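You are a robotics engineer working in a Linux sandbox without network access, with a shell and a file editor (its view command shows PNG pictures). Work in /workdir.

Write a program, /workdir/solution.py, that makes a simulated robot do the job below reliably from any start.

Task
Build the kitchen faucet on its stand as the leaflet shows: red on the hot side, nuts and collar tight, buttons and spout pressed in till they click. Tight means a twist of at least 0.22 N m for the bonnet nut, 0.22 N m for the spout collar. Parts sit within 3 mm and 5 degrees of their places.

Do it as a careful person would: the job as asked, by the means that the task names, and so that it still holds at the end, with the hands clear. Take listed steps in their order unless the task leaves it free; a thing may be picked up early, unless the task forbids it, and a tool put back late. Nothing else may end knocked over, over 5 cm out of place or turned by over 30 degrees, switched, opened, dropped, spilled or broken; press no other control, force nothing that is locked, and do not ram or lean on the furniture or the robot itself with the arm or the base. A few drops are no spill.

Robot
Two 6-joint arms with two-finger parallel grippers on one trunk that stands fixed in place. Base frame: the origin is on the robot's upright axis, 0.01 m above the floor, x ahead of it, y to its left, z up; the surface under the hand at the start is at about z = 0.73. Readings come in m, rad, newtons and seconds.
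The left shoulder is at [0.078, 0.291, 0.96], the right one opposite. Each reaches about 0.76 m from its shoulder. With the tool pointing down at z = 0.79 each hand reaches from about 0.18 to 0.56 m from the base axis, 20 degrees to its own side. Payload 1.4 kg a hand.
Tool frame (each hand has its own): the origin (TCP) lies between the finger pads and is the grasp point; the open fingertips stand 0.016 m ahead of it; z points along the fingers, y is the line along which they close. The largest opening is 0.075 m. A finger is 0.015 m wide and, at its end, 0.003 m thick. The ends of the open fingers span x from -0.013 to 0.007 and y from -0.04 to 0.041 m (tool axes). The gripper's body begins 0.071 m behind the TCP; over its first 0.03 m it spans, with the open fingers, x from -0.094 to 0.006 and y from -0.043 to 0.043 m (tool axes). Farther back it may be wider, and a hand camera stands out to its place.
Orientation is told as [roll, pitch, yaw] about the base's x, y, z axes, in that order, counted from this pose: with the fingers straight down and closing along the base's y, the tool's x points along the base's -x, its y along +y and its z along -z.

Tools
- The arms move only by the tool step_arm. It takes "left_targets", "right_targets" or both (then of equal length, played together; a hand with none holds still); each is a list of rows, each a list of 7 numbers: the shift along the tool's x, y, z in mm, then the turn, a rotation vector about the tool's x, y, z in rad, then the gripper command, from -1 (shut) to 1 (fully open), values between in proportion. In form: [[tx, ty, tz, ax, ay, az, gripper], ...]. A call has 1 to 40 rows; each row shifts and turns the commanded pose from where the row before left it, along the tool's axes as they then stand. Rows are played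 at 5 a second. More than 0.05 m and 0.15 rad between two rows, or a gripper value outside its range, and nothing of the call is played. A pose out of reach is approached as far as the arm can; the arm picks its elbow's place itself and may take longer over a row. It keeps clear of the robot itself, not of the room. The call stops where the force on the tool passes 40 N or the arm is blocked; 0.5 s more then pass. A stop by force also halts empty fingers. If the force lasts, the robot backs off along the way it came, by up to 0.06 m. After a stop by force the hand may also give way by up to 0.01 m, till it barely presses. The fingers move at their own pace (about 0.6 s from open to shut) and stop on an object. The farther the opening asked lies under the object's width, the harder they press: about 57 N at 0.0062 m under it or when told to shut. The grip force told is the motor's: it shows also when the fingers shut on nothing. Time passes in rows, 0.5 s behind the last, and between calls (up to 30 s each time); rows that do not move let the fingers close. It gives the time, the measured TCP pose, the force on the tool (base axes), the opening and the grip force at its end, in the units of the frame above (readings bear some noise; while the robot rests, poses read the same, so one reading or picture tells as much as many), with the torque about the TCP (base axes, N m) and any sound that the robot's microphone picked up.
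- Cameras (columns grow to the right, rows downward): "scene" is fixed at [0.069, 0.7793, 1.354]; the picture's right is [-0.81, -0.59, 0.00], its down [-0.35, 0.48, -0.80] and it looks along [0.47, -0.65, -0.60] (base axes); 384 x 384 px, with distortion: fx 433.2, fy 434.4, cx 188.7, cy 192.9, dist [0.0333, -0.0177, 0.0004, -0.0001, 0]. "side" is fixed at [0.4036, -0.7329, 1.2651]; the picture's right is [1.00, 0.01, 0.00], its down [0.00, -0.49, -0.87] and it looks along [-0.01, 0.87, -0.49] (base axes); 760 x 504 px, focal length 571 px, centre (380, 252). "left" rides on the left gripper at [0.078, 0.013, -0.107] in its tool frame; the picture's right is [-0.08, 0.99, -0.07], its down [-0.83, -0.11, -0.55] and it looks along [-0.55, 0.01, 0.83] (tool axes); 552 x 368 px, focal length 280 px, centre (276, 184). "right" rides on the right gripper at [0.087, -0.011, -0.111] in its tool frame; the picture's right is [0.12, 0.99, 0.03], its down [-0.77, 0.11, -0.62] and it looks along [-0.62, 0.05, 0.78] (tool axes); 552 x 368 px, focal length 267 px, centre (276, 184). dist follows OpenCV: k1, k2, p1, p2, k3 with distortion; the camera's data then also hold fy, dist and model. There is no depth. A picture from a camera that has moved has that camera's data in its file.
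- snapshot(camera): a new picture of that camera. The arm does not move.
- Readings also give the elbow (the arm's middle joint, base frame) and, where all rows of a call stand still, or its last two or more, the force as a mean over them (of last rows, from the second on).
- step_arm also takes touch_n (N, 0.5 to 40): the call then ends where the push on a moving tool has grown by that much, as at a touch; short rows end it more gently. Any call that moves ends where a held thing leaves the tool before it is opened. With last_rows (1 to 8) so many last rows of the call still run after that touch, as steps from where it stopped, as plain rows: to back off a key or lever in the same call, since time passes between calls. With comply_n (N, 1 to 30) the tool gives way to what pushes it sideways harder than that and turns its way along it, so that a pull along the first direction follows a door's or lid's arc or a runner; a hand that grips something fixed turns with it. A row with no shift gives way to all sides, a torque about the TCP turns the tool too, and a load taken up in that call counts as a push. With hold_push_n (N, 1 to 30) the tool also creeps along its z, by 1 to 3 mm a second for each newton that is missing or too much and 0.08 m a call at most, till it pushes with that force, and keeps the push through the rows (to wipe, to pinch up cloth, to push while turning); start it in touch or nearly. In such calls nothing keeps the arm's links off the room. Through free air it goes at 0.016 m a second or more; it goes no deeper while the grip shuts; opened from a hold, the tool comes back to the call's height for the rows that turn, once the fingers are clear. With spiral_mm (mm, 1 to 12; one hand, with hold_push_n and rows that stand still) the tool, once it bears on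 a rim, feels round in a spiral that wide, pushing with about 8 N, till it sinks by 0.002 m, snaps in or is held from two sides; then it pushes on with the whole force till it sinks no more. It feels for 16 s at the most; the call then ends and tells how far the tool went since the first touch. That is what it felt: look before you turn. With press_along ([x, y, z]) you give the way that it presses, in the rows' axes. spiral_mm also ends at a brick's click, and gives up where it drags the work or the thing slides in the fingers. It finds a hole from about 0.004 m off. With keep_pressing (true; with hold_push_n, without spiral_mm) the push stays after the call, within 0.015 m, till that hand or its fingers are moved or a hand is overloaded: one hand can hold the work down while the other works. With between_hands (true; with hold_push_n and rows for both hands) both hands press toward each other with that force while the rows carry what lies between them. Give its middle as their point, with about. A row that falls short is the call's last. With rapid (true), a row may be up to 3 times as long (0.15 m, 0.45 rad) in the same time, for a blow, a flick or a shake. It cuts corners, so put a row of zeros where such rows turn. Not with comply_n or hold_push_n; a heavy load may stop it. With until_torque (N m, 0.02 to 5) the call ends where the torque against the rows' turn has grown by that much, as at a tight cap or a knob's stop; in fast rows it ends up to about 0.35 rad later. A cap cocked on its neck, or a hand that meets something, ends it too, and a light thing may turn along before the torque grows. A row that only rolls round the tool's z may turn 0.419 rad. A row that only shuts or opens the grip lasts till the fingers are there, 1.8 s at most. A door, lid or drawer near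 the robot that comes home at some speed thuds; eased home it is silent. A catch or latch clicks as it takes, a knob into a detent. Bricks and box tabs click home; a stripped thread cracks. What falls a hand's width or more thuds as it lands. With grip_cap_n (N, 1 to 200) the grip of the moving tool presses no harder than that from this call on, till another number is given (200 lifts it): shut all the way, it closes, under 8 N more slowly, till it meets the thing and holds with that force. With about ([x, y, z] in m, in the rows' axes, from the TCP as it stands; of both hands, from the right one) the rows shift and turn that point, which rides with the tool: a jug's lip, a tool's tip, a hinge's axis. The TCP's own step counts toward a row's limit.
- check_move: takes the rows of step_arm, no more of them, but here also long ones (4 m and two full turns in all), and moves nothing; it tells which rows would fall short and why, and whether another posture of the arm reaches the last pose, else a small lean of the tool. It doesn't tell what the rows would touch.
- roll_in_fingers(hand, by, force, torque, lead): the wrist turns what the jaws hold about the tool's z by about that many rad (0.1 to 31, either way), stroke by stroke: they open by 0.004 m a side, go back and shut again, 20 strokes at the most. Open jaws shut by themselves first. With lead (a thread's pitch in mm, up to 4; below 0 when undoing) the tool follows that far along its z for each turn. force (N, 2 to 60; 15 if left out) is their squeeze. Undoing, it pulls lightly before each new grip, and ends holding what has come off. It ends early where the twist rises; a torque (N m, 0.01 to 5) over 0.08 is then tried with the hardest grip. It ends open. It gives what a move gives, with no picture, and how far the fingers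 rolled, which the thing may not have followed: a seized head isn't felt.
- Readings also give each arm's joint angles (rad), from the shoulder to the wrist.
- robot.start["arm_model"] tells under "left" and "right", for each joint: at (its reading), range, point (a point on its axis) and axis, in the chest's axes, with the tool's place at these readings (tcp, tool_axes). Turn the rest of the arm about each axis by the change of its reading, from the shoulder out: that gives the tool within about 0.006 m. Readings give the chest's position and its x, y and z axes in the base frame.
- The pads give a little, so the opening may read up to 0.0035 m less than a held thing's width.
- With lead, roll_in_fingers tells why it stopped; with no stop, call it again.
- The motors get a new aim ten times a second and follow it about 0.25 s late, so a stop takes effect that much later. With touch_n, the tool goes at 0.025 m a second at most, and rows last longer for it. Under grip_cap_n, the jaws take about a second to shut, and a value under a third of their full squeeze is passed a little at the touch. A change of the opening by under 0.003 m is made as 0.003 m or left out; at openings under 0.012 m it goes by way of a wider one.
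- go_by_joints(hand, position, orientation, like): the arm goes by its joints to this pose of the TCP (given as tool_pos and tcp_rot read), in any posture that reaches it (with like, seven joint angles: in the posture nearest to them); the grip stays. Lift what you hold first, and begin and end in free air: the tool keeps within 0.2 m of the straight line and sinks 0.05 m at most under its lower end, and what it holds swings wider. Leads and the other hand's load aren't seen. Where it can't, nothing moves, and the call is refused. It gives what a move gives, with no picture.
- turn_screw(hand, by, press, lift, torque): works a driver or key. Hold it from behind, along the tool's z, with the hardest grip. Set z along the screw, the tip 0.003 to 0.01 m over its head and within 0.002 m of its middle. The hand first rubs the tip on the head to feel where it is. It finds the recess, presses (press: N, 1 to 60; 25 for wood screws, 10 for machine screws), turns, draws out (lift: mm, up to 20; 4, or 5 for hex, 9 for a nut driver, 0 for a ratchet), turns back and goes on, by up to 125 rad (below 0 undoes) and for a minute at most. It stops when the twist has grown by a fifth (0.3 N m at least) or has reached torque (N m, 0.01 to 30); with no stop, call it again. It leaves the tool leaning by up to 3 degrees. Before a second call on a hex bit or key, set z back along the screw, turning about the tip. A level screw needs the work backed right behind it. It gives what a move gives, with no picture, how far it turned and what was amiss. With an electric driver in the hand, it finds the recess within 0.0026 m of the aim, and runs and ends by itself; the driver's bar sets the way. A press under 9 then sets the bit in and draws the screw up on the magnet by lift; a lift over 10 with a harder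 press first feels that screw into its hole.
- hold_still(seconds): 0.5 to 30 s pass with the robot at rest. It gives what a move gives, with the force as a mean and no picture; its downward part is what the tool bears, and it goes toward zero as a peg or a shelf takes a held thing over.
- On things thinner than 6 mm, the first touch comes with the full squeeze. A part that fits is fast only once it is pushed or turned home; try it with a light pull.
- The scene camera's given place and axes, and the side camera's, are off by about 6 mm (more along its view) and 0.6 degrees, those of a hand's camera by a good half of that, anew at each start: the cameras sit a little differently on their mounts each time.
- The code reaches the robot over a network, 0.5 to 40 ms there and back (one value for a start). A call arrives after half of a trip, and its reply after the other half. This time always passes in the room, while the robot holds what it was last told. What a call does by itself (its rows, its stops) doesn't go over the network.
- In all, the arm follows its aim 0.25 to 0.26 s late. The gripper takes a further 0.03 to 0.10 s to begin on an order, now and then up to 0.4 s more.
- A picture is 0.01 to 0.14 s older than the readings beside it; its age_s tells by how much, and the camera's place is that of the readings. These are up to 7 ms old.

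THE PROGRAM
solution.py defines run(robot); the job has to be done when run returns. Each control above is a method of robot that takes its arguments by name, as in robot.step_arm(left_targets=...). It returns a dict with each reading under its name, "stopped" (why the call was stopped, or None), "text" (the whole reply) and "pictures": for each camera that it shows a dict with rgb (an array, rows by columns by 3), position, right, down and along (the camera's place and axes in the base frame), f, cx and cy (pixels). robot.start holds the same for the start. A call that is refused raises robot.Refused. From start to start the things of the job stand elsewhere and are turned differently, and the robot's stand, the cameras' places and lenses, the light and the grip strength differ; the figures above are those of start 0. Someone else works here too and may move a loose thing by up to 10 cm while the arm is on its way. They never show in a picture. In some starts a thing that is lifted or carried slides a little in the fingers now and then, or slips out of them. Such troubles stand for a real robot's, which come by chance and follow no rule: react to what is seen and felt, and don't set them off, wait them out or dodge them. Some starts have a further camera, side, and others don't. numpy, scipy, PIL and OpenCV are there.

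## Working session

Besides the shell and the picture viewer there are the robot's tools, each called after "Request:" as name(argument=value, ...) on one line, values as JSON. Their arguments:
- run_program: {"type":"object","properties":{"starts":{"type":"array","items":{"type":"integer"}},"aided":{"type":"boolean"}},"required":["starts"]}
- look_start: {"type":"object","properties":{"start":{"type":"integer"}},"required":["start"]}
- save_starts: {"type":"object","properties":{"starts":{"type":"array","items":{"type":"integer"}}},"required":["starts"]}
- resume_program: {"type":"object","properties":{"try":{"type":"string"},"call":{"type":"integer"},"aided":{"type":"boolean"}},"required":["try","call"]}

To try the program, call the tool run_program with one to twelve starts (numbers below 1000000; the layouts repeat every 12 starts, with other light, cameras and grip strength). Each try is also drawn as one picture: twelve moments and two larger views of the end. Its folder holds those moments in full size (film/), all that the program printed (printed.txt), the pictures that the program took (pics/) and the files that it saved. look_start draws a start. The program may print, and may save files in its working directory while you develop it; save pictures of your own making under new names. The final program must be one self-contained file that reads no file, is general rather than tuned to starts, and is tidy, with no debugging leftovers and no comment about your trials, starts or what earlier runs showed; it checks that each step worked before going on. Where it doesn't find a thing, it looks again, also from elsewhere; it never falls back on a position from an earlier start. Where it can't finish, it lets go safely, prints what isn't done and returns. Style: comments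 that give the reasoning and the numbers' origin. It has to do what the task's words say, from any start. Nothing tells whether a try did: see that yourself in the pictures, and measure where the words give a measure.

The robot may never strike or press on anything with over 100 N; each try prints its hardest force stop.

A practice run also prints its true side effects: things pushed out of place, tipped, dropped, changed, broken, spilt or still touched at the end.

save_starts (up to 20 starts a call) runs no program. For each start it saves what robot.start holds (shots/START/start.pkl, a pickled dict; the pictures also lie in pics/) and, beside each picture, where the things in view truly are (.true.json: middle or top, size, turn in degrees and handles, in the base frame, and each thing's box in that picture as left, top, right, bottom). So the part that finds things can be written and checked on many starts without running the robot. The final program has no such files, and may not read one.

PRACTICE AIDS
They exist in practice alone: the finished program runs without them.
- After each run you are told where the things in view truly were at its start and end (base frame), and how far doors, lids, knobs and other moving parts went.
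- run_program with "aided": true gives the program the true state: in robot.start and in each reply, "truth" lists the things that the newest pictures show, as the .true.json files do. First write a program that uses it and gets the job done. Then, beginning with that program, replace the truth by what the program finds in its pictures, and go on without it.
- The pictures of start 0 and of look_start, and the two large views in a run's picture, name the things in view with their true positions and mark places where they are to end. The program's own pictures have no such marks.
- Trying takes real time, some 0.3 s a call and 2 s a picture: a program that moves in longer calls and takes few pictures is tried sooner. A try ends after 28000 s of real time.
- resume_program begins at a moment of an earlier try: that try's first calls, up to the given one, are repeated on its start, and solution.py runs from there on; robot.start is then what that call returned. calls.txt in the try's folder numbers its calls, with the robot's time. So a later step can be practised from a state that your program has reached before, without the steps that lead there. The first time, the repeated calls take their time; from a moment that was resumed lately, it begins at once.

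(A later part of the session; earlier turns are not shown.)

```bash
cd /workdir && cat src/30_shapes.py src/35_parts.py
```

```text
# ---------------------------------------------------------------------------------------------
# Shapes: convex solids (for sight lines and clearance) and edges (for fitting to pictures)
# ---------------------------------------------------------------------------------------------

class Solid:
    """The convex hull of some points, kept as planes."""

    def __init__(self, points):
        self.points = np.array(points, float)
        planes = ConvexHull(self.points).equations
        planes = planes[np.unique(planes.round(5), axis=0, return_index=True)[1]]
        self.normals, self.offsets = planes[:, :3].T, planes[:, 3]
        self.middle = self.points.mean(axis=0)
        self.radius = norm(self.points - self.middle).max()

    def distance(self, points):
        """Never more than the true distance; below zero inside."""
        return (points @ self.normals + self.offsets).max(axis=-1)

    def hides(self, points, eye, swell):
        """Which sight lines from the points to the eye cross the solid, grown by swell."""
        at_point = points @ self.normals + (self.offsets - swell)
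        at_eye = eye @ self.normals + (self.offsets - swell)
        with np.errstate(divide="ignore", invalid="ignore"):
            crossing = at_point / (at_point - at_eye)
        enters = np.where(at_point > at_eye, crossing, 0).max(axis=1)
        leaves = np.where(at_point < at_eye, crossing, 1).min(axis=1)
        return np.maximum(enters, 0) < np.minimum(leaves, 1)


def skin_of(corners, spacing):
    """Points all over the hull of some corners."""
    shares = np.array([(a, b, 24 - a - b) for a in range(25) for b in range(25 - a)]) / 24
    points = np.r_[corners, (shares @ corners[ConvexHull(corners).simplices]).reshape(-1, 3)]
    return points[np.unique((points / spacing).round(), axis=0, return_index=True)[1]]


class Shape:
    """A thing's build, given in mm in its own frame (z up from its underside).

    An edge sample is a point, the edge's direction there and a signed radius: with a radius
    it stands for the outline of a round side, which depends on where one looks from."""

    def __init__(self):
        self.solids, self.edges = [], np.zeros((0, 7))
        self.groups = []

    @cached_property
    def radius(self):
        return max(norm(solid.points).max() for solid in self.solids)

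    @cached_property
    def skin(self):
        return np.vstack([skin_of(solid.points, 8 * MM) for solid in self.solids])

    def joined(self, other, T):
        """This shape with another one fixed to it at a pose."""
        both = Shape()
        both.solids = self.solids + [Solid(apply(T, solid.points)) for solid in other.solids]
        both.edges = np.r_[self.edges, np.c_[apply(T, other.edges[:, :3]),
                                             other.edges[:, 3:6] @ T[:3, :3].T, other.edges[:, 6]]]
        return both

    def add_edges(self, points, directions, radius=0.0):
        rows = np.zeros((len(points), 7))
        rows[:, :3], rows[:, 3:6], rows[:, 6] = points * MM, directions, radius * MM
        self.edges = np.vstack([self.edges, rows])
        self.groups.append(len(rows))
        return self

    def circle(self, r, z, x=0.0, y=0.0, arc=(0, 2 * np.pi)):
        count = int(r * (arc[1] - arc[0]) / 1.2) + 1
        a = arc[0] + (np.arange(count) + 0.5) / count * (arc[1] - arc[0])
        c, s = np.cos(a), np.sin(a)
        return self.add_edges(np.c_[x + r * c, y + r * s, z + 0 * a], np.c_[-s, c, 0 * a])

    def line(self, a, b, radius=0.0, spacing=1.2):
        a, b = np.array(a, float), np.array(b, float)
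        count = max(int(norm(b - a) / spacing), 3)
        points = np.linspace(a, b, count + 1)[1:-1]
        for r in {radius, -radius}:
            self.add_edges(points, unit(b - a), r)
        return self

    def lines(self, corners, **options):
        for a, b in zip(corners, corners[1:]):
            self.line(a, b, **options)
        return self

    def rectangle(self, x0, x1, y0, y1, z, **options):
        return self.lines([(x0, y0, z), (x1, y0, z), (x1, y1, z), (x0, y1, z), (x0, y0, z)],
                          **options)

    def box(self, x0, x1, y0, y1, z0, z1):
        self.solids.append(Solid([np.array([x, y, z]) * MM for x in (x0, x1)
                                  for y in (y0, y1) for z in (z0, z1)]))
        return self

    def turned(self, profile, x=0.0, y=0.0):
        """A solid of revolution from (radius, height) pairs."""
        a = np.arange(20) * np.pi / 10
        self.solids.append(Solid(np.vstack(
            [np.c_[x + r * np.cos(a), y + r * np.sin(a), z + 0 * a] for r, z in profile]) * MM))
        return self

    def drum(self, r, z0, z1, x=0.0, y=0.0):
        """An upright cylinder with its outline and its top and bottom edges."""
        self.turned([(r, z0), (r, z1)], x, y).line((x, y, z0), (x, y, z1), r)
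        return self.circle(r, z1, x, y).circle(r, z0, x, y)


def hand_solids(width):
    """Corner points of the fingers' convex pieces and of the gripper's body (tool frame)."""
    half = width / 2 / MM - 0.5
    solids = [[(x, side * (half + y), z) for x, thick, z in piece for y in (0, thick)]
              for piece in FINGER_PIECES for side in (-1, 1)]
    solids.append([(x, y, z) for x in (-94, 6.6) for y in (-43, 43) for z in (-70, -101)])
    solids.append([(x, half + y, z) for x in (-94, 6.6) for y in (-36, 24) for z in (-61, -71)])
    return [np.array(points) * MM for points in solids]


# A finger from its tip back, as (tool x, thickness, tool z) in mm, from the hands' own pictures.
FINGER_PIECES = [
    [(6.6, 3, 16), (-3.5, 3, 16), (-17, 5, 1), (6.6, 7.5, -12), (-28, 7.5, -12)],
    [(6.6, 7.5, -12), (-28, 7.5, -12), (6.6, 19, -40), (-52, 19, -40)],
    [(6.6, 19, -40), (-52, 19, -40), (6.6, 25, -52), (-94, 25, -54), (6.6, 25, -63),
     (-94, 25, -70)],
]


PITCH = 101.6  # mm between the valve bodies
SLAB, RIM = 41.0, 70.5  # mm from the table to the stand's top and to the bodies' rims


def make_shapes():
    """The kit at its largest size, measured in hand-camera pictures from all sides."""
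    stand = Shape().box(-60, 60, -155, 155, 0, SLAB).rectangle(-60, 60, -155, 155, SLAB, spacing=3)
    plate = Shape().box(-29, 29, -131, 131, 0, 12)
    for y in (-PITCH, 0, PITCH):
        stand.drum(15, SLAB, RIM, y=y).circle(10.4 if y else 9, RIM - 1, y=y)
        plate.circle(15.35, 12, y=y)
    for s in (-1, 1):
        plate.line((29 * s, -120 * s, 12), (29 * s, 120 * s, 12), spacing=3)
        plate.line((19 * s, 131 * s, 12), (-19 * s, 131 * s, 12))
    cartridge = Shape().drum(10, 0, 24).drum(7.2, 24, 40).drum(2.7, 53, 60.5)
    cartridge.box(-4.2, 4.2, -4.2, 4.2, 40, 52).box(-14.3, 14.3, -2.5, 2.5, 19, 24)
    cartridge.rectangle(-4.2, 4.2, -4.2, 4.2, 52)
    for s, z in product((-1, 1), (19, 24)):
        cartridge.lines([(10 * s, -2.5 * s, z), (14.3 * s, -2.5 * s, z), (14.3 * s, 2.5 * s, z),
                         (10 * s, 2.5 * s, z)], spacing=0.8)
    for x, y in product((-4.2, 4.2), repeat=2):
        cartridge.line((x, y, 40), (x, y, 52))
    nut = Shape().drum(19.1, 0, 18).circle(7.7, 18)
    collar = Shape().drum(21.4, 0, 19.3).turned([(21.4, 19.3), (17.8, 26)])
    collar.circle(17.8, 26).circle(10.2, 26)
    bell = Shape().turned([(25.7, 0), (24.2, 29), (20.8, 33)])
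    bell.circle(25.7, 0).circle(24.2, 29).circle(20.8, 33).circle(8.1, 33)
    bell.line((0, 0, 0), (0, 0, 14), 25.3).line((0, 0, 14), (0, 0, 28), 24.6)
    lever = Shape().drum(19, 0, 9).turned([(19, 9), (16.9, 15.7)]).circle(16.9, 15.7)
    lever.rectangle(-4.55, 4.55, -4.55, 4.55, 15.7).box(15, 70, -6, 6, 3, 13)
    lever.line((20, 0, 8), (67, 0, 8), 6)
    button = Shape().drum(10.9, 0, 9).turned([(10.9, 9), (8, 11)])
    spout = Shape().drum(14, 27, 30).drum(11, 90, 105, x=-110).turned([(9.7, 0), (9.7, 113)])
    a = np.linspace(0, np.pi, 13)
    spout.lines(np.r_[[(0, 0, 35)], np.c_[55 * np.cos(a) - 55, 0 * a, 113 + 55 * np.sin(a)]],
                radius=9.7)
    ring = np.c_[np.cos(2 * a), np.sin(2 * a)] * 10
    for ends in zip(a[::2], a[2::2]):
        spout.solids.append(Solid(np.array([((55 + out) * np.cos(b) - 55, y, 113 + (55 + out)
                                             * np.sin(b)) for b in ends for out, y in ring]) * MM))
    block = Shape().box(-30, 30, -30, 30, 0, 26).rectangle(-30, 30, -30, 30, 26)
    strip = Shape().box(-25, 25, -57, 57, 0, 9).rectangle(-25, 25, -57, 57, 9, spacing=2)
    strip.circle(10.7, 9, y=-30).circle(10.7, 9, y=30)
    fingers = Shape()
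    for s in (-1, 1):
        fingers.lines([(x, s * y, z) for x, y, z in [
            (-42, 38.4, -29.5), (-16.5, 37.1, 0.8), (-3.5, 36.9, 14), (6.6, 37, 13.8),
            (6.6, 39.5, 14.1), (6.6, 44.3, -12.4), (6.6, 60.1, -50.5)]], spacing=0.8)
    return dict(stand=stand, plate=plate, cartridge=cartridge, nut=nut, collar=collar, bell=bell,
                lever=lever, button=button, spout=spout, block=block, strip=strip, fingers=fingers)


SHAPES = make_shapes()
```

```bash
cd /workdir && cat src/40_view.py src/50_fit.py src/55_calib.py
```

```text
# ---------------------------------------------------------------------------------------------
# Pictures
# ---------------------------------------------------------------------------------------------

class View:
    """A hand camera's picture with the camera's pose (columns: right, down, along)."""

    def __init__(self, picture, arm):
        self.rgb = np.ascontiguousarray(picture["rgb"])
        self.f = picture["f"]
        self.centre = np.array([picture["cx"], picture["cy"]]) - 0.5  # in pixel indices
        if arm.mount is None:
            axes = np.column_stack([picture["right"], picture["down"], picture["along"]])
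            arm.mount = inv(arm.told) @ pose(picture["position"], rotvec(axes))
        self.arm, self.readings, self.width = arm, arm.q - arm.offset, arm.width
        self.errors = np.zeros(6)  # of these very readings, as far as they are known
        self.place_camera()

    def place_camera(self):
        self.q = self.readings + self.arm.offset + self.errors
        self.pose = forward(self.arm.base, self.q) @ self.arm.mount

    @property
    def eye(self):
        return self.pose[:3, 3]

    @property
    def tool(self):
        return self.pose @ inv(self.arm.mount)

    def project(self, points):
        local = (points - self.eye) @ self.pose[:3, :3]
        return local[..., :2] / np.maximum(local[..., 2:], 0.01) * self.f + self.centre

    def rays(self, pixels):
        """Sight lines in the camera's own axes."""
        return unit(np.c_[(pixels - self.centre) / self.f, np.ones(len(pixels))])

    def uncovered(self, solids):
        """1 where none of the solids, given by their corners, is in the picture."""
        bare = np.ones(self.rgb.shape[:2], np.uint8)
        for corners in solids:
            if ((corners - self.eye) @ self.pose[:3, 2]).min() > 0.01:
                outline = self.project(corners).round().astype(np.int32)
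                cv2.fillConvexPoly(bare, cv2.convexHull(outline), 0)
        return bare

    @cached_property
    def free(self):
        """1 where the picture is not covered by the hand itself."""
        free = self.uncovered([apply(self.tool, corners) for corners in hand_solids(self.width)])
        return cv2.erode(free, np.ones((5, 5), np.uint8), borderValue=0)

    def shows(self, points):
        column, row = self.project(points).round().astype(int).T
        rows, columns = self.free.shape
        return self.free[row.clip(0, rows - 1), column.clip(0, columns - 1)] > 0

    @cached_property
    def tones(self):
        """Log colours, whose differences are alike in light and shade."""
        return cv2.GaussianBlur(np.log(self.rgb.astype(np.float32) + 60), (0, 0), 0.6)

    def weighted(self, known):
        """The tones with a fourth channel: how well each pixel shows the table. What lies on
        the outline of a known thing is most likely that thing."""
        rows, columns = np.indices(self.free.shape)
        steep = -self.rays(np.c_[columns.ravel(), rows.ravel()]) @ self.pose[2, :3]
        bare = self.uncovered([apply(thing.pose, solid.points * thing.size)
                               for thing in known for solid in thing.shape.solids])
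        weight = np.maximum(steep - 0.3, 0).reshape(rows.shape) ** 2 * self.free * (0.1 + bare)
        return np.dstack([self.tones, weight.astype(np.float32)])

    @cached_property
    def gradients(self):
        return [cv2.Scharr(self.tones, -1, dx, 1 - dx, scale=1 / 32) for dx in (1, 0)]

    def slopes(self, pixels):
        pixels = pixels.astype(np.float32)
        return np.concatenate([cv2.remap(g, pixels, None, cv2.INTER_CUBIC)
                               for g in self.gradients], axis=-1)


# ---------------------------------------------------------------------------------------------
# Fitting a shape's edges to pictures
# ---------------------------------------------------------------------------------------------

class Thing:
    """A shape at a pose and size."""

    def __init__(self, kind, at, size, colour=None):
        self.kind, self.pose, self.size, self.colour = kind, at, size, colour
        self.shape = SHAPES[kind]

    def __str__(self):
        return f"{self.colour} {self.kind}" if self.colour else self.kind

    @property
    def place(self):
        return self.pose[:3, 3]

    def at(self, T):
        return Thing(self.kind, T, self.size, self.colour)

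    def local(self, points):
        return (points - self.place) @ self.pose[:3, :3] / self.size

    def point(self, x, y, z):
        return apply(self.pose, np.array([x, y, z]) * MM * self.size)

    def distance(self, points, far=0.03):
        """Clearance of each point from the thing, up to far."""
        points, least = self.local(points), np.full(points.shape[:-1], far / self.size)
        for solid in self.shape.solids:
            near = norm(points - solid.middle) < solid.radius + least
            least[near] = np.minimum(least[near], solid.distance(points[near]))
        return least * self.size

    def hides(self, points, eye, swell):
        points, eye = self.local(points), self.local(eye)
        hidden, lines = np.zeros(len(points), bool), unit(points - eye)
        for solid in self.shape.solids:
            to = solid.middle - eye
            near = ~hidden & (to @ to - (lines @ to) ** 2 < (solid.radius + 2 * abs(swell)) ** 2)
            if near.any():
                hidden[near] = solid.hides(points[near], eye, swell)
        return hidden


class Sighting:
    """Those edges of a thing that a view can see, past the hand and the other things."""

    def __init__(self, thing, view, others=(), own_hand=True):
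        self.thing, self.view = thing, view
        edges, eye = thing.shape.edges, thing.local(view.eye)
        self.index = np.arange(len(edges))[::max(1, int(norm(eye) / 0.17))]
        edges = edges[self.index]
        along, radius = edges[:, 3:6], edges[:, 6:]
        toward = eye - edges[:, :3]
        toward -= along * (toward * along).sum(axis=1, keepdims=True)
        share = np.minimum(np.abs(radius) / (norm(toward)[:, None] + 1e-9), 1)
        toward = unit(toward)
        points = edges[:, :3] + np.abs(radius) * share * toward \
            + radius * np.sqrt(1 - share ** 2) * np.cross(along, toward)
        world = apply(thing.pose, points * thing.size)
        seen = (share[:, 0] < 0.6) & view.shows(world)
        for other in (thing, *[o for o in others if o is not thing]):
            if seen.any():
                swell = (-0.3 if other is thing else 0.8) * MM
                seen[seen] = ~other.hides(world[seen], view.eye, swell)
        self.points, self.along, self.most = points[seen], along[seen], len(seen)
        self.index = self.index[seen]

    def __len__(self):
        return len(self.points)

    def outline(self):
        """The samples in the room and in the picture, with the edges' normals there."""
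        world = apply(self.thing.pose, self.points * self.thing.size)
        pixels = self.view.project(world)
        ahead = self.view.project(world + self.along @ self.thing.pose[:3, :3].T * 1e-4)
        return world, pixels, unit(ahead - pixels) @ [[0, 1], [-1, 0]]

    def profiles(self, pixels, normals, steps):
        """Across each edge: the slope that way, and how well the picture's edge lines up."""
        slope = self.view.slopes(pixels[:, None] + normals[:, None] * steps[:, None])
        nx, ny = normals.T[..., None, None]
        across = norm(slope[..., :3] * nx + slope[..., 3:] * ny)
        return across, (across / (norm(slope) + 1e-9)) ** 6

    def peaks(self, pixels, normals, reach):
        """For each sample, the offset (px) of the likeliest edge across it, and its merit."""
        steps = np.arange(-int(3 * reach) - 2, int(3 * reach) + 3) * PROFILE_STEP
        across, lined_up = self.profiles(pixels, normals, steps)
        before, here, after = across[:, :-2], across[:, 1:-1], across[:, 2:]
        offset = steps[1:-1] + PROFILE_STEP / 2 * (before - after) \
            / np.minimum(before - 2 * here + after, -1e-9)
        merit = np.where((here >= before) & (here > after), here / (here + EDGE_CONTRAST)
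                         * lined_up[:, 1:-1] / (1 + (offset / reach) ** 2), 0)
        best = np.arange(len(pixels)), merit.argmax(axis=1)
        return np.where(merit[best] > 0, offset[best], 0), merit[best]

    def merit(self, reach=1.0):
        """Near 0 on bare wood, 0.5 and more where the edges are there."""
        return self.peaks(*self.outline()[1:], reach)[1] if len(self) else np.zeros(0)

    def pulls(self, world, pixels, normals):
        """How far (px) each edge moves with the thing's shift, turn and growth."""
        view, lever = self.view, world - self.thing.place
        depth = (world - view.eye) @ view.pose[:3, 2]
        pull = np.c_[normals * view.f, -(normals * (pixels - view.centre)).sum(axis=1)]
        pull = pull @ view.pose[:3, :3].T / depth[:, None]
        return np.c_[pull, np.cross(lever, pull), (lever * pull).sum(axis=1)]

    def equations(self, reach):
        """Normal equations for the thing's shift, turn and growth."""
        if not len(self):
            return np.zeros((7, 7)), np.zeros(7)
        outline = self.outline()
        offset, merit = self.peaks(*outline[1:], reach)
        J, weight = self.pulls(*outline), (merit / (0.7 * reach)) ** 2
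        return J.T @ (J * weight[:, None]), J.T @ (offset * weight)


EDGE_CONTRAST = 0.02  # slope of log brightness per pixel at which an edge counts half
PROFILE_STEP = 0.6    # px


def spread(sideways, height, lean, yaw):
    """The covariance of a pose that may well be off by so many mm and degrees."""
    return np.diag(np.r_[np.array([sideways, sideways, height]) * MM,
                         np.radians([lean, lean, yaw])] ** 2)


def search(sightings, covariance):
    """The step, from a grid over all likely ones, that lays most edges on slopes."""
    sightings = [(s, s.outline()) for s in sightings if len(s) > 5]
    if not sightings:
        return np.zeros(6)
    root = np.linalg.cholesky(covariance)
    J = np.vstack([s.pulls(*outline)[:, :6] for s, outline in sightings]) @ root
    sizes, ways = np.linalg.svd(J / np.sqrt(len(J)), full_matrices=False)[1:]
    mesh = 0.6  # px by which the edges move from one trial to the next
    while np.prod(2 * np.floor(2.6 * sizes / mesh) + 1) > 4000:
        mesh *= 1.1
    trials = np.array(list(product(*[np.arange(-n, n + 1) * mesh / max(size, 1e-9) for size in sizes
                                     for n in [int(2.6 * size / mesh)]]))) @ ways
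    trials = trials[norm(trials) < 3]
    at = (trials @ J.T / PROFILE_STEP).round().astype(int)
    far = np.abs(at).max() + 2
    across, lined_up = np.concatenate(
        [s.profiles(*outline[1:], np.arange(-far, far + 1) * PROFILE_STEP)
         for s, outline in sightings], axis=1)
    merit = ndimage.gaussian_filter1d(across / (across + 2 * EDGE_CONTRAST) * lined_up, mesh)
    score = merit[np.arange(len(J)), at + far].mean(axis=1) * (1 - 0.012 * norm(trials) ** 2)
    return root @ trials[score.argmax()]


def merit_of(sightings, reach=1.0):
    return np.concatenate([s.merit(reach) for s in sightings] + [np.zeros(5)]).mean()


def fit(thing, views, covariance, others=()):
    """Moves a thing onto its edges in the views; returns the merit of the fit."""
    expected, prior = thing.pose, inv(covariance)
    thing.pose = moved(expected, search([Sighting(thing, v, others) for v in views], covariance))
    sightings = [Sighting(thing, view, others) for view in views]
    for reach in (2, 1.5, 1, 1, 0.8):
        H, g = prior.copy(), prior @ gap(thing.pose, expected)
        for sighting in sightings:
            dH, dg = sighting.equations(reach)
            H, g = H + dH[:6, :6], g + dg[:6]
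        thing.pose = moved(thing.pose, np.linalg.solve(H, g))
    return merit_of(sightings)


def carried(lever):
    """Takes a shift and turn at one point to those at a point that far from it."""
    K = np.eye(6)
    K[:3, 3:] = -np.cross(np.eye(3), lever)
    return K


# ---------------------------------------------------------------------------------------------
# Calibration: the readings are degrees off, the parts' clearances are half a millimetre
# ---------------------------------------------------------------------------------------------

ARM_DOUBT = np.array([0.01, 0.015, 0.015, 0.05, 0.05, 0.05, 0.008, 0.015, 0.012, 0.006, 0.004])  # rad, an arm's errors
READING_DOUBT = np.array([1.5, 1.0, 1.0, 1.3, 1.3, 1.5]) * 1e-3   # rad, one coarse reading
TABLE = 0.735  # the table's height as the task gives it, to within about 0.01 m


def find_mount(arm, views):
    """Finds where the camera sits from the open fingers in its pictures."""
    fingers, seen = Thing("fingers", np.eye(4), 1.0), [copy(view) for view in views]
    for view in seen:
        view.pose, view.free = arm.mount, np.pad(np.ones_like(view.free)[2:-2, 2:-2], 2)
    K = carried(-arm.mount[:3, 3])
    if fit(fingers, seen, K @ spread(3, 4, 0.2, 0.2) @ K.T) < 0.4:
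        raise Trouble(f"the {arm.side} camera does not show its fingers")
    arm.mount = inv(fingers.pose) @ arm.mount


def matched_rays(views):
    """Sight lines to the same spot from two views: (view, ray, other view, ray) arrays."""
    sift = cv2.SIFT_create(1200, contrastThreshold=0.008)
    found = []
    for view in views:
        keys, marks = sift.detectAndCompute(cv2.cvtColor(view.rgb, cv2.COLOR_RGB2GRAY), view.free)
        if len(keys) < 20:
            found.append(None)
            continue
        rays = view.rays(np.array([k.pt for k in keys]) - 0.25)  # SIFT reports 1/4 px too much
        down = rays @ view.pose[:3, :3].T
        spots = view.eye + down * ((TABLE - view.eye[2]) / np.minimum(down[:, 2:], -0.15))
        found.append((rays, np.sqrt(marks / marks.sum(axis=1, keepdims=True)),
                      spots[:, :2].astype(np.float32)))
    pairs = []
    for i, j in combinations([k for k in range(len(views)) if found[k]], 2):
        (ray_a, mark_a, spot_a), (ray_b, mark_b, spot_b) = found[i], found[j]
        # Six degrees of error in both views part the two spots by less than 0.12 m.
        near = cdist(spot_a, spot_b) < 0.12
        if near.any(axis=1).sum() < 30:
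            continue
        unlike = np.where(near, 1 - mark_a @ mark_b.T, 0.3)
        best = unlike.argmin(axis=1)
        first, second = np.partition(unlike, 1, axis=1)[:, :2].T
        mutual = unlike.argmin(axis=0)[best] == np.arange(len(best))
        a = np.flatnonzero(mutual & (first < 0.6 * second) & (first < 0.1))
        if len(a) < 14:
            continue
        A, B = ray_a[a], ray_b[best[a]]
        agree = cv2.findHomography(A[:, :2] / A[:, 2:], B[:, :2] / B[:, 2:], cv2.RANSAC, 0.03)[1]
        if agree is not None and agree.sum() >= 12:
            keep = np.flatnonzero(agree)[:: 1 + int(agree.sum()) // 120]
            pairs.append((np.full(len(keep), i), A[keep], np.full(len(keep), j), B[keep]))
    if not pairs:
        raise Trouble("the pictures of the table have nothing in common")
    return [np.concatenate(column) for column in zip(*pairs)]


class Adjustment:
    """Least squares over the joints' offsets, each view's own small error and further unknowns."""

    def __init__(self, arms, views, further=()):
        self.arms, self.views = arms, views
        self.starts = np.cumsum([0] + [len(each.errors) for each in arms + views])
        self.first = self.starts[-1]  # index of the first further unknown
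        self.doubt = np.r_[np.tile(ARM_DOUBT, len(arms)), np.tile(READING_DOUBT, len(views)),
                           further]

    def link(self, k):
        """The shift and turn of the k-th view's camera with each unknown."""
        view, link = self.views[k], np.zeros((6, len(self.doubt)))
        arm, own = self.starts[[self.arms.index(view.arm), len(self.arms) + k]]
        link[:, arm:arm + 6] = link[:, own:own + 6] = jacobian(view.arm.base, view.q, view.eye)
        link[:, arm + 6:arm + 8] = carried(view.eye - view.arm.foot)[:, 3:5]
        link[:3, arm + 8:arm + 11] = np.eye(3)
        return link

    def step(self, H, g):
        """Solves normal equations and moves the cameras; returns the further unknowns' step."""
        so_far = np.zeros(len(g))
        so_far[:self.first] = np.concatenate([each.errors for each in self.arms + self.views])
        step = np.linalg.solve(H + np.diag(self.doubt ** -2), g - so_far / self.doubt ** 2)
        for each, change in zip(self.arms + self.views, np.split(step, self.starts[1:])):
            each.errors = each.errors + change
        for view in self.views:
            view.place_camera()
        return step[self.first:]

    def meeting(self, rays, allowed):
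        """Normal equations that make matched sight lines meet, to within allowed pixels."""
        first, ray_a, second, ray_b = rays
        poses, allowed = np.array([view.pose for view in self.views]), allowed / self.views[0].f
        a = np.einsum("nij,nj->ni", poses[first, :3, :3], ray_a)
        b = np.einsum("nij,nj->ni", poses[second, :3, :3], ray_b)
        between = poses[second, :3, 3] - poses[first, :3, 3]
        length = norm(np.cross(between, a + b)) / 2
        miss = (between * np.cross(a, b)).sum(axis=1) / length
        weight = 1 / (1 + (miss / (2 * allowed)) ** 2) / (1.5 * allowed)
        slopes = np.c_[-np.cross(a, b), np.cross(a, np.cross(b, between)), np.cross(a, b),
                       np.cross(b, np.cross(between, a))] * (weight / length)[:, None]
        at = np.c_[6 * first[:, None] + np.arange(6), 6 * second[:, None] + np.arange(6)]
        J = sparse.csr_matrix((slopes.ravel(), at.ravel(), np.arange(len(at) + 1) * 12),
                              shape=(len(at), 6 * len(poses)))
        link = np.vstack([self.link(k) for k in range(len(poses))])
        return link.T @ ((J.T @ J) @ link), -link.T @ (J.T @ (miss * weight))


def calibrate(arms, views, rays):
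    """A first calibration, from the wood's grain and whatever else two views share."""
    adjustment = Adjustment(arms, views)
    for allowed in np.r_[np.geomspace(25, 0.7, 14), [0.7] * 3]:
        adjustment.step(*adjustment.meeting(rays, allowed))
```

```bash
cd /workdir && cat src/60_find.py src/70_plan.py
```

```text
# ---------------------------------------------------------------------------------------------
# Finding the things on the table
# ---------------------------------------------------------------------------------------------

class Plan:
    """The table seen from above: views projected onto a level plane and averaged, which
    leaves sharp only what lies at that plane's height."""

    def __init__(self, views, low, high, known=(), cell=1.25 * MM):
        self.views, self.low, self.cell = views, np.array(low), cell
        self.pictures = [view.weighted(known) for view in views]
        self.edges = cache(self.edges)
        self.shape = tuple(np.ceil((np.array(high) - low) / cell).astype(int))

    def spot(self, index):
        return self.low + np.array(index) * self.cell

    def mean(self, height, feature):
        """Near and steep views count most."""
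        total, weights = None, np.zeros(self.shape + (1,), np.float32)
        for view, picture in zip(self.views, self.pictures):
            ahead = view.eye[:2] + 0.3 * view.pose[:2, 2] - self.low
            a, b = (np.clip((ahead + s) / self.cell, 0, self.shape).astype(int) for s in (-0.33, 0.33))
            if (b - a).min() < 8:
                continue
            K = np.array([[view.f, 0, view.centre[0]], [0, view.f, view.centre[1]], [0, 0, 1]])
            M = K @ view.pose[:3, :3].T @ np.c_[[0, self.cell, 0], [self.cell, 0, 0],
                                               np.r_[self.spot(a), height] - view.eye]
            flat = cv2.warpPerspective(picture, M, (b - a)[::-1].tolist(),
                                       flags=cv2.INTER_LINEAR | cv2.WARP_INVERSE_MAP)
            found = feature(np.ascontiguousarray(flat[..., :3])) * flat[..., 3:]
            if total is None:
                total = np.zeros(self.shape + found.shape[2:], np.float32)
            total[a[0]:b[0], a[1]:b[1]] += found
            weights[a[0]:b[0], a[1]:b[1]] += flat[..., 3:]
        return total / (weights + 0.05), weights[..., 0]

    def edges(self, height):
        """Edges as vectors at twice their angle, so that light-dark and dark-light add up."""
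        def doubled(tones):
            gx, gy = (cv2.Scharr(tones, -1, d, 1 - d, scale=1 / 32) for d in (0, 1))
            v = cv2.merge([cv2.transform(c, np.ones((1, 3))) for c in (gx * gx - gy * gy, 2 * gx * gy)])
            size = np.sqrt(cv2.magnitude(*cv2.split(v)))[..., None]
            return v / (size * (size + 2 * EDGE_CONTRAST) + 1e-9)
        return self.mean(height, doubled)[0]

    def match(self, height, points, angles):
        """How well an outline (points, and the angles of their normals) about each cell lies
        on edges. Straight grain averages out."""
        n = int(norm(points).max() / self.cell) + 3
        cells = np.stack(np.mgrid[-n:n + 1, -n:n + 1], axis=-1)
        near = np.exp(-norm(cells[:, :, None] - points / self.cell) ** 2)
        return sum(cv2.filter2D(self.edges(height)[..., k], -1, near @ wave(2 * angles) / near.sum())
                   for k, wave in enumerate((np.cos, np.sin)))

    def rings(self, height, radius):
        a = np.arange(90) * np.pi / 45
        return self.match(height, radius * np.c_[np.cos(a), np.sin(a)], a)

    def squares(self, height, half):
        along, sides = (v.ravel() for v in np.meshgrid(np.linspace(-1, 1, 30), np.arange(4) * np.pi / 2))
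        return np.max([self.match(height, half * np.c_[np.cos(a) - along * np.sin(a),
                                                       np.sin(a) + along * np.cos(a)], a)
                       for a in sides + np.radians(np.arange(0, 90, 7.5))[:, None]], axis=0)

    def spots(self, height, hue):
        """By how much a spot of a button's size has more of a hue than what is round it."""
        mean, weights = self.mean(height, lambda tones: (tones @ np.float32(hue))[..., None])
        spot, around = (cv2.GaussianBlur(mean[..., 0] * (weights + 0.05), (0, 0), r / self.cell)
                        / (cv2.GaussianBlur(weights, (0, 0), r / self.cell) + 1e-3)
                        for r in (4 * MM, 14 * MM))
        return (spot - around) * weights / (weights + 0.05)

    def summits(self, score, count):
        index = np.argwhere((score == ndimage.maximum_filter(score, 15)) & (score > 0.02))
        return self.spot(index[np.argsort(-score[tuple(index.T)])[:count]])

    def rows_of_three(self, score, pitch):
        """The middles and yaws, best first, of three summits in a row."""
        score, found = ndimage.maximum_filter(score, 7) + 0.2 * score, []
        yaws = np.radians(np.arange(-90, 90, 0.5))
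        ways = np.c_[-np.sin(yaws), np.cos(yaws)] * pitch
        for spot in self.summits(score, 12):
            three = [ndimage.map_coordinates(score, (spot + s * ways - self.low).T / self.cell,
                                             order=1) for s in (-1, 0, 1)]
            merit = np.min(three, axis=0) + np.mean(three, axis=0)
            found.append((merit.max(), spot, [yaws[merit.argmax()]]))
        return [each[1:] for each in sorted(found, key=lambda each: -each[0])]


TABLE_AREA = (-0.1, -1.0), (0.9, 1.0)  # all that the hands can reach, and a little more


def table_height(views):
    """The height at which the views agree best on the wood's grain."""
    def grain(tones):
        grey = tones[..., 1]
        return np.clip(grey - cv2.blur(grey, (7, 7)), -0.01, 0.01)[..., None]

    plan, heights = Plan(views, *TABLE_AREA, cell=2 * MM), TABLE + np.arange(-24, 25, 3) * MM
    sharp = []
    for height in heights:
        mean, weights = plan.mean(height, grain)
        sharp.append(np.average(mean[..., 0] ** 2, weights=weights ** 2))
    top = np.maximum(np.array(sharp) - np.sort(sharp)[-4], 0)
    return np.average(heights, weights=top)


# The circles (radius, height over the table; mm) by which each kind stands out from above.
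RINGS = {"stand": [(15, 70), (10, 70)], "plate": [(15.3, 24)], "nut": [(19.1, 18), (7.7, 18)],
         "collar": [(17.8, 26), (10.2, 26), (21.4, 18)], "lever": [(16.9, 16), (5.2, 16), (19, 9)],
         "bell": [(20.8, 33), (8.1, 33), (24.2, 29)], "strip": [(10.7, 9)]}
HUES = {"red": (1, -0.8, -0.2), "blue": (-0.8, -0.2, 1)}
PERIODS = {"cartridge": np.pi, "lever": 2 * np.pi, "spout": 2 * np.pi, "block": np.pi / 2,
           "plate": np.pi}  # the turn after which a thing looks the same; the others are round
REST = 12  # mm, the height of the two rests under the plate
# The merit that a fit must have: between that of the thing itself and that of its look-alikes.
LEAST_MERIT = {"stand": 0.33, "plate": 0.58, "strip": 0.55, "block": 0.5, "nut": 0.52,
               "button": 0.48, "collar": 0.4, "lever": 0.39, "bell": 0.37, "spout": 0.39,
               "cartridge": 0.33}


class Scene:
    """What is known of the table and the things on it."""

    def __init__(self, arms, views):
        self.arms, self.views, self.things = arms, views, []
        self.size = 0.97  # kits come some percent smaller than the measured one
        self.rays = matched_rays(views)
        calibrate(arms, views, self.rays)
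        self.table = table_height(views)
        robot = Shape().box(-150, 135, -430, 430, 845, 905)  # the shelf that bears the arms
        for arm in arms:
            robot.turned([(50, 900), (50, 1050)], *arm.foot[:2] / MM)
        self.fixtures = robot.solids

    def guesses(self, plan, kind, colour):
        """Spots that look like the thing from above, each with the yaws worth trying."""
        mm = MM * self.size
        yaws = np.arange(0, PERIODS.get(kind, 0.01), 0.2 if kind == "cartridge" else 0.1)
        if colour:
            score = plan.spots(self.table + (9 if kind == "button" else 20) * mm, HUES[colour])
        elif kind in ("spout", "block"):
            score = plan.squares(self.table + 26 * mm, 30 * mm)
        else:
            each = [plan.rings(self.table + h * mm, r * mm) for r, h in RINGS[kind]]
            score = (np.mean(each, axis=0) + np.min(each, axis=0)) / 2
        if kind in ("stand", "plate"):
            return plan.rows_of_three(score, PITCH * mm)[:2]
        if kind == "strip":
            return [((a + b) / 2, [-np.arctan2(*(a - b))])
                    for a, b in combinations(plan.summits(score, 8), 2)
                    if abs(norm(a - b) - 60 * mm) < 5 * mm]
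        return [(spot, yaws) for spot in plan.summits(score, 3 if kind in ("spout", "block") else 7)]

    def best_views(self, thing, views, count):
        """The nearest views that show most of a thing."""
        near = sorted(views, key=lambda view: norm(view.eye - thing.place))[:3 * count]
        worth = [len(seen) / seen.most / norm(view.eye - thing.place) ** 2
                 for view in near for seen in [Sighting(thing, view, self.things)]]
        return [near[k] for k in np.argsort(worth)[::-1][:count] if worth[k] > 0.3 * max(worth)]

    def find(self, wanted, views, area=TABLE_AREA):
        """Adds those of the wanted (kind, colour) pairs that the views show; returns them."""
        plan, tried, found = Plan(views, *area, self.things), [], []
        for kind, colour in dict.fromkeys(wanted):
            height = self.table + (kind == "plate") * REST * MM * self.size
            for spot, yaws in self.guesses(plan, kind, colour):
                turned = [Thing(kind, pose([*spot, height], UP * yaw), self.size, colour)
                          for yaw in yaws]
                best = self.best_views(turned[0], views, 5)
                thing = max(turned, key=lambda t: merit_of([Sighting(t, v) for v in best[:3]], 2))
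                doubt = spread(3 if kind == "cartridge" else 1.5, 0.8, 0.05, 4)
                tried.append((fit(thing, best, doubt, self.things), thing))
        self.tried = tried
        for merit, thing in sorted(tried, key=lambda each: -each[0]):
            name = thing.kind, thing.colour
            if merit > LEAST_MERIT[thing.kind] and self.has_room(thing) and \
                    [(t.kind, t.colour) for t in found].count(name) < wanted.count(name):
                found.append(thing)
                self.things.append(thing)
        return found

    def has_room(self, thing):
        core = np.array([thing.point(0, 0, z) for z in (5, 15)])
        return all(other.distance(core).min() > 4 * MM for other in self.things
                   if {thing.kind, other.kind} != {"block", "spout"})

    def clearance(self, points, but=None, far=0.03):
        """How far points (in the last but one axis) keep from the things and the robot."""
        least = np.min([solid.distance(points) for solid in self.fixtures], axis=0)
        middle = points.reshape(-1, 3).mean(axis=0)
        within = norm(points - middle).max() + far
        for thing in self.things:
            if thing is not but and norm(thing.place - middle) < within + thing.shape.radius:
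                least = np.minimum(least, thing.distance(points, far))
        return least.min(axis=-1)

    def add_tall_things(self):
        """Whatever else stands high on the table, such as the leaflet, is only to be kept clear
        of: its hull is taken from the spots where matched sight lines meet."""
        first, ray_a, second, ray_b = self.rays
        poses = np.array([view.pose for view in self.views])
        a = np.einsum("nij,nj->ni", poses[first, :3, :3], ray_a)
        b = np.einsum("nij,nj->ni", poses[second, :3, :3], ray_b)
        between, across = poses[second, :3, 3] - poses[first, :3, 3], np.cross(a, b)
        depth = (np.cross(between, b) * across).sum(axis=1) / norm(across) ** 2
        spots = poses[first, :3, 3] + a * depth[:, None]
        spots = spots[(norm(across) > 0.15) & (np.abs((between * unit(across)).sum(axis=1)) < MM)
                      & (depth > 0.15) & (spots[:, 2] > self.table + 0.015)]
        spots = spots[self.clearance(spots[:, None]) > 0.015]
        near = cdist(spots, spots)
        dense = (near < 0.03).sum(axis=1) > 6
        count, label = connected_components(near[dense][:, dense] < 0.05)
        for group in (spots[dense][label == k] for k in range(count)):
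            if len(group) > 30 and norm(np.ptp(group, axis=0)) > 0.05:
                self.fixtures.append(Solid(np.r_[group, group * [1, 1, 0] + UP * self.table]))

    def adjust(self, seek=(), reaches=(2, 1.5, 1, 1)):
        """Refines the arms' calibration, the table's height, the kit's size and the things'
        places together: all things stand upright on one level table and are of one size.

        seek: for the first rounds, how far (mm) to search for each thing in each view."""
        for thing in self.things:
            height = self.table + (thing.kind == "plate") * REST * MM * self.size
            thing.pose = pose([*thing.place[:2], height], UP * yaw_of(thing.pose))
        adjustment = Adjustment(self.arms, self.views,
                                [0.02, 0.03] + [0.02, 0.02, 0.1] * len(self.things))
        first, count = adjustment.first, len(adjustment.doubt)
        for turn, (far, reach) in enumerate([(far, 2) for far in seek] + [(0, r) for r in reaches]):
            if turn <= len(seek):
                seen = [(k, n, Sighting(thing, view, self.things))
                        for k, view in enumerate(self.views) for n, thing in enumerate(self.things)
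                        if norm(thing.place - view.eye) < 0.6 and thing.kind not in ("spout", "strip", "block")]
            H, g = adjustment.meeting(self.rays, 0.7)
            for k, n, sighting in seen:
                thing = sighting.thing = self.things[n]
                if len(sighting) < (100 if far else 15):
                    continue
                if far:
                    step = search([sighting], spread(far, far / 3, 0.1, far / 10))
                    sighting.thing = thing.at(moved(thing.pose, step))
                dH, dg = sighting.equations(reach)
                dg += dH[:, :6] @ gap(thing.pose, sighting.thing.pose)
                link = np.zeros((7, count))
                link[:6] = -carried(thing.place - sighting.view.eye) @ adjustment.link(k)
                link[[2, 6, 0, 1, 5], first + np.r_[0, 1, 2 + 3 * n + np.arange(3)]] = 1
                H, g = H + link.T @ dH @ link, g + link.T @ dg
            step = adjustment.step(H, g)
            self.table, self.size = self.table + step[0], self.size * (1 + step[1])
            for thing, (x, y, yaw) in zip(self.things, step[2:].reshape(-1, 3)):
                thing.pose = moved(thing.pose, [x, y, step[0], 0, 0, yaw])
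                thing.size = self.size


# ---------------------------------------------------------------------------------------------
# Choosing grips and ways
# ---------------------------------------------------------------------------------------------

@cache
def hand_skin(width):
    """Points on the fingers (opened by so many mm), the gripper, the wrist and the camera."""
    spacings = np.repeat([3, 8, 14, 16], 2) * MM
    rest = Shape().turned([(32, -100), (32, -200)], x=-44).box(64, 104, -30, 30, -128, -90)
    return np.vstack([skin_of(*each) for each in zip(hand_solids(width * MM), spacings)]
                     + [skin_of(solid.points, 20 * MM) for solid in rest.solids])


class Grip:
    """The tool's pose in a part's frame (given in mm and degrees) and the part's width there.

    The hand tilts about the line along which it closes, which leaves the pads upright and
    lengthens the reach. The fingertips' lowest edge comes to lie at the given height."""

    def __init__(self, part, width, height, yaw, tilt, x=0.0, y=0.0, cost=0.0):
        self.tilt, self.width = np.radians(tilt), width * MM * part.size
        self.tool = spin(2, np.radians(yaw)) @ spin(1, -self.tilt) @ FINGERS_DOWN
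        tip = apply(self.tool, np.array([(1.5, 0, 16), (6.6, 0, 16), (-3.5, 0, 16)]) * MM)
        if part.kind == "spout":  # taken high over the table, so with the pads' middle
            tip = 0.3 * tip[:1]
        self.tool[:3, 3] = np.array([x, y, height]) * MM * part.size - [*tip[0, :2], tip[:, 2].min()]
        self.cost = cost


def grips_for(part):
    tilts, yaws = range(-10, 60, 5), range(0, 360, 15)
    if part.kind == "plate":  # off its middle, its weight twists the grip
        return [Grip(part, 58, 1, 90, tilt, y=y, cost=(y / 40) ** 2)
                for tilt in range(-20, 50, 5) for y in range(-110, 111, 10)]
    if part.kind == "cartridge":  # by the neck, which stays out of the valve body
        return [Grip(part, 14.4, 26, yaw, tilt) for tilt in tilts for yaw in yaws[:12]]
    if part.kind == "lever":  # by the hub, with no finger on the handle
        return [Grip(part, 38, 1.5, yaw, tilt) for tilt in tilts for yaw in yaws
                if abs(yaw % 180 - 90) > 40]
    if part.kind == "spout":
        return [Grip(part, 19.4, z, yaw, tilt, cost=0.5) for z in (65, 85, 105)
                for tilt in range(10, 91, 10) for yaw in yaws] + \
               [Grip(part, 19.4, 113 + 55 * np.sin(a), yaw, tilt, x=55 * np.cos(a) - 55, cost=a)
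                for a in (0.1, 0.4, 0.7) for tilt in range(-20, 70, 5) for yaw in (0, 180)]
    width, heights = {"nut": (38.2, [3, 7]), "collar": (42.8, [4, 9]), "button": (21.8, [1]),
                      "bell": (49.5, [10, 18])}[part.kind]
    return [Grip(part, width, z, 0, tilt, cost=0.3 * k)
            for tilt in tilts for k, z in enumerate(heights)]


def alike(part):
    """The turns about its axis that leave a part as it is."""
    return spin(2, np.arange(0, 2 * np.pi - 0.01, PERIODS.get(part.kind, np.pi / 12)))


def lifted(T, height):
    return pose(UP * height) @ T


def strain(arm, tools):
    """A cost of tool poses that grows toward the joints' ends, and is endless beyond."""
    q = inverse(arm.base, tools)
    slack = arm.slack(q)
    cost = (np.maximum(0.25 - slack, 0) / 0.2) ** 2 + 0.1 * q[..., 5] ** 2 + 0.5 * q[..., 4] ** 2
    return np.where(slack > 0.04, cost, np.inf)


def best_turn(scene, arm, part, at, grip, rise):
    """Of the tool poses that have a part at a pose in a grip: (cost, tool, opening) of the best.

    The hand must be able to rise from there, and should have room with its fingers open."""
    tools = at @ alike(part) @ grip.tool
    costs = np.maximum(strain(arm, tools), strain(arm, lifted(tools, rise)))
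    best, there = (np.inf, None, None), part.at(at)
    for k in np.argsort(costs):
        for spare, cost in ((20, 0), (12, 0.5), (7, 1.5)):
            if costs[k] + cost >= best[0]:
                break
            opening = min(round(grip.width / MM + spare), 75)
            skin = hand_skin(opening)
            points = apply(tools[k], skin)
            back = points[skin[:, 2] < -0.045]
            room = min(scene.clearance(points, part), there.distance(back).min() + 3 * MM,
                       back[:, 2].min() - scene.table)
            if room > -1 * MM and there.distance(points).min() > 2 * MM:
                cost += costs[k] + (max(8 * MM - room, 0) / (3 * MM)) ** 2
                best = min(best, (cost, tools[k], opening * MM), key=lambda each: each[0])
    return best


def plan_carry(scene, part, start, goal, rise, fine=True, arms=None):
    """The best way to take a part at one pose and have it at another in the same grip, as
    (cost, arm, grip). For fine work the camera has to look steeply down."""
    best = (np.inf, None, None)
    for grip in sorted(grips_for(part), key=lambda grip: grip.cost + abs(grip.tilt)):
        for arm in arms or scene.arms:
            cost = grip.cost + (grip.tilt / (0.4 if fine and part.kind != "spout" else 1.0)) ** 4
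            for at, up in ((goal, rise), (start, DRAW_OUT.get(part.kind, 0.02))):
                if cost < best[0]:
                    cost += best_turn(scene, arm, part, at, grip, up)[0]
            best = min(best, (cost, arm, grip), key=lambda each: each[0])
    return best


DRAW_OUT = {"spout": 0.045}  # m straight up that free it from its block
```

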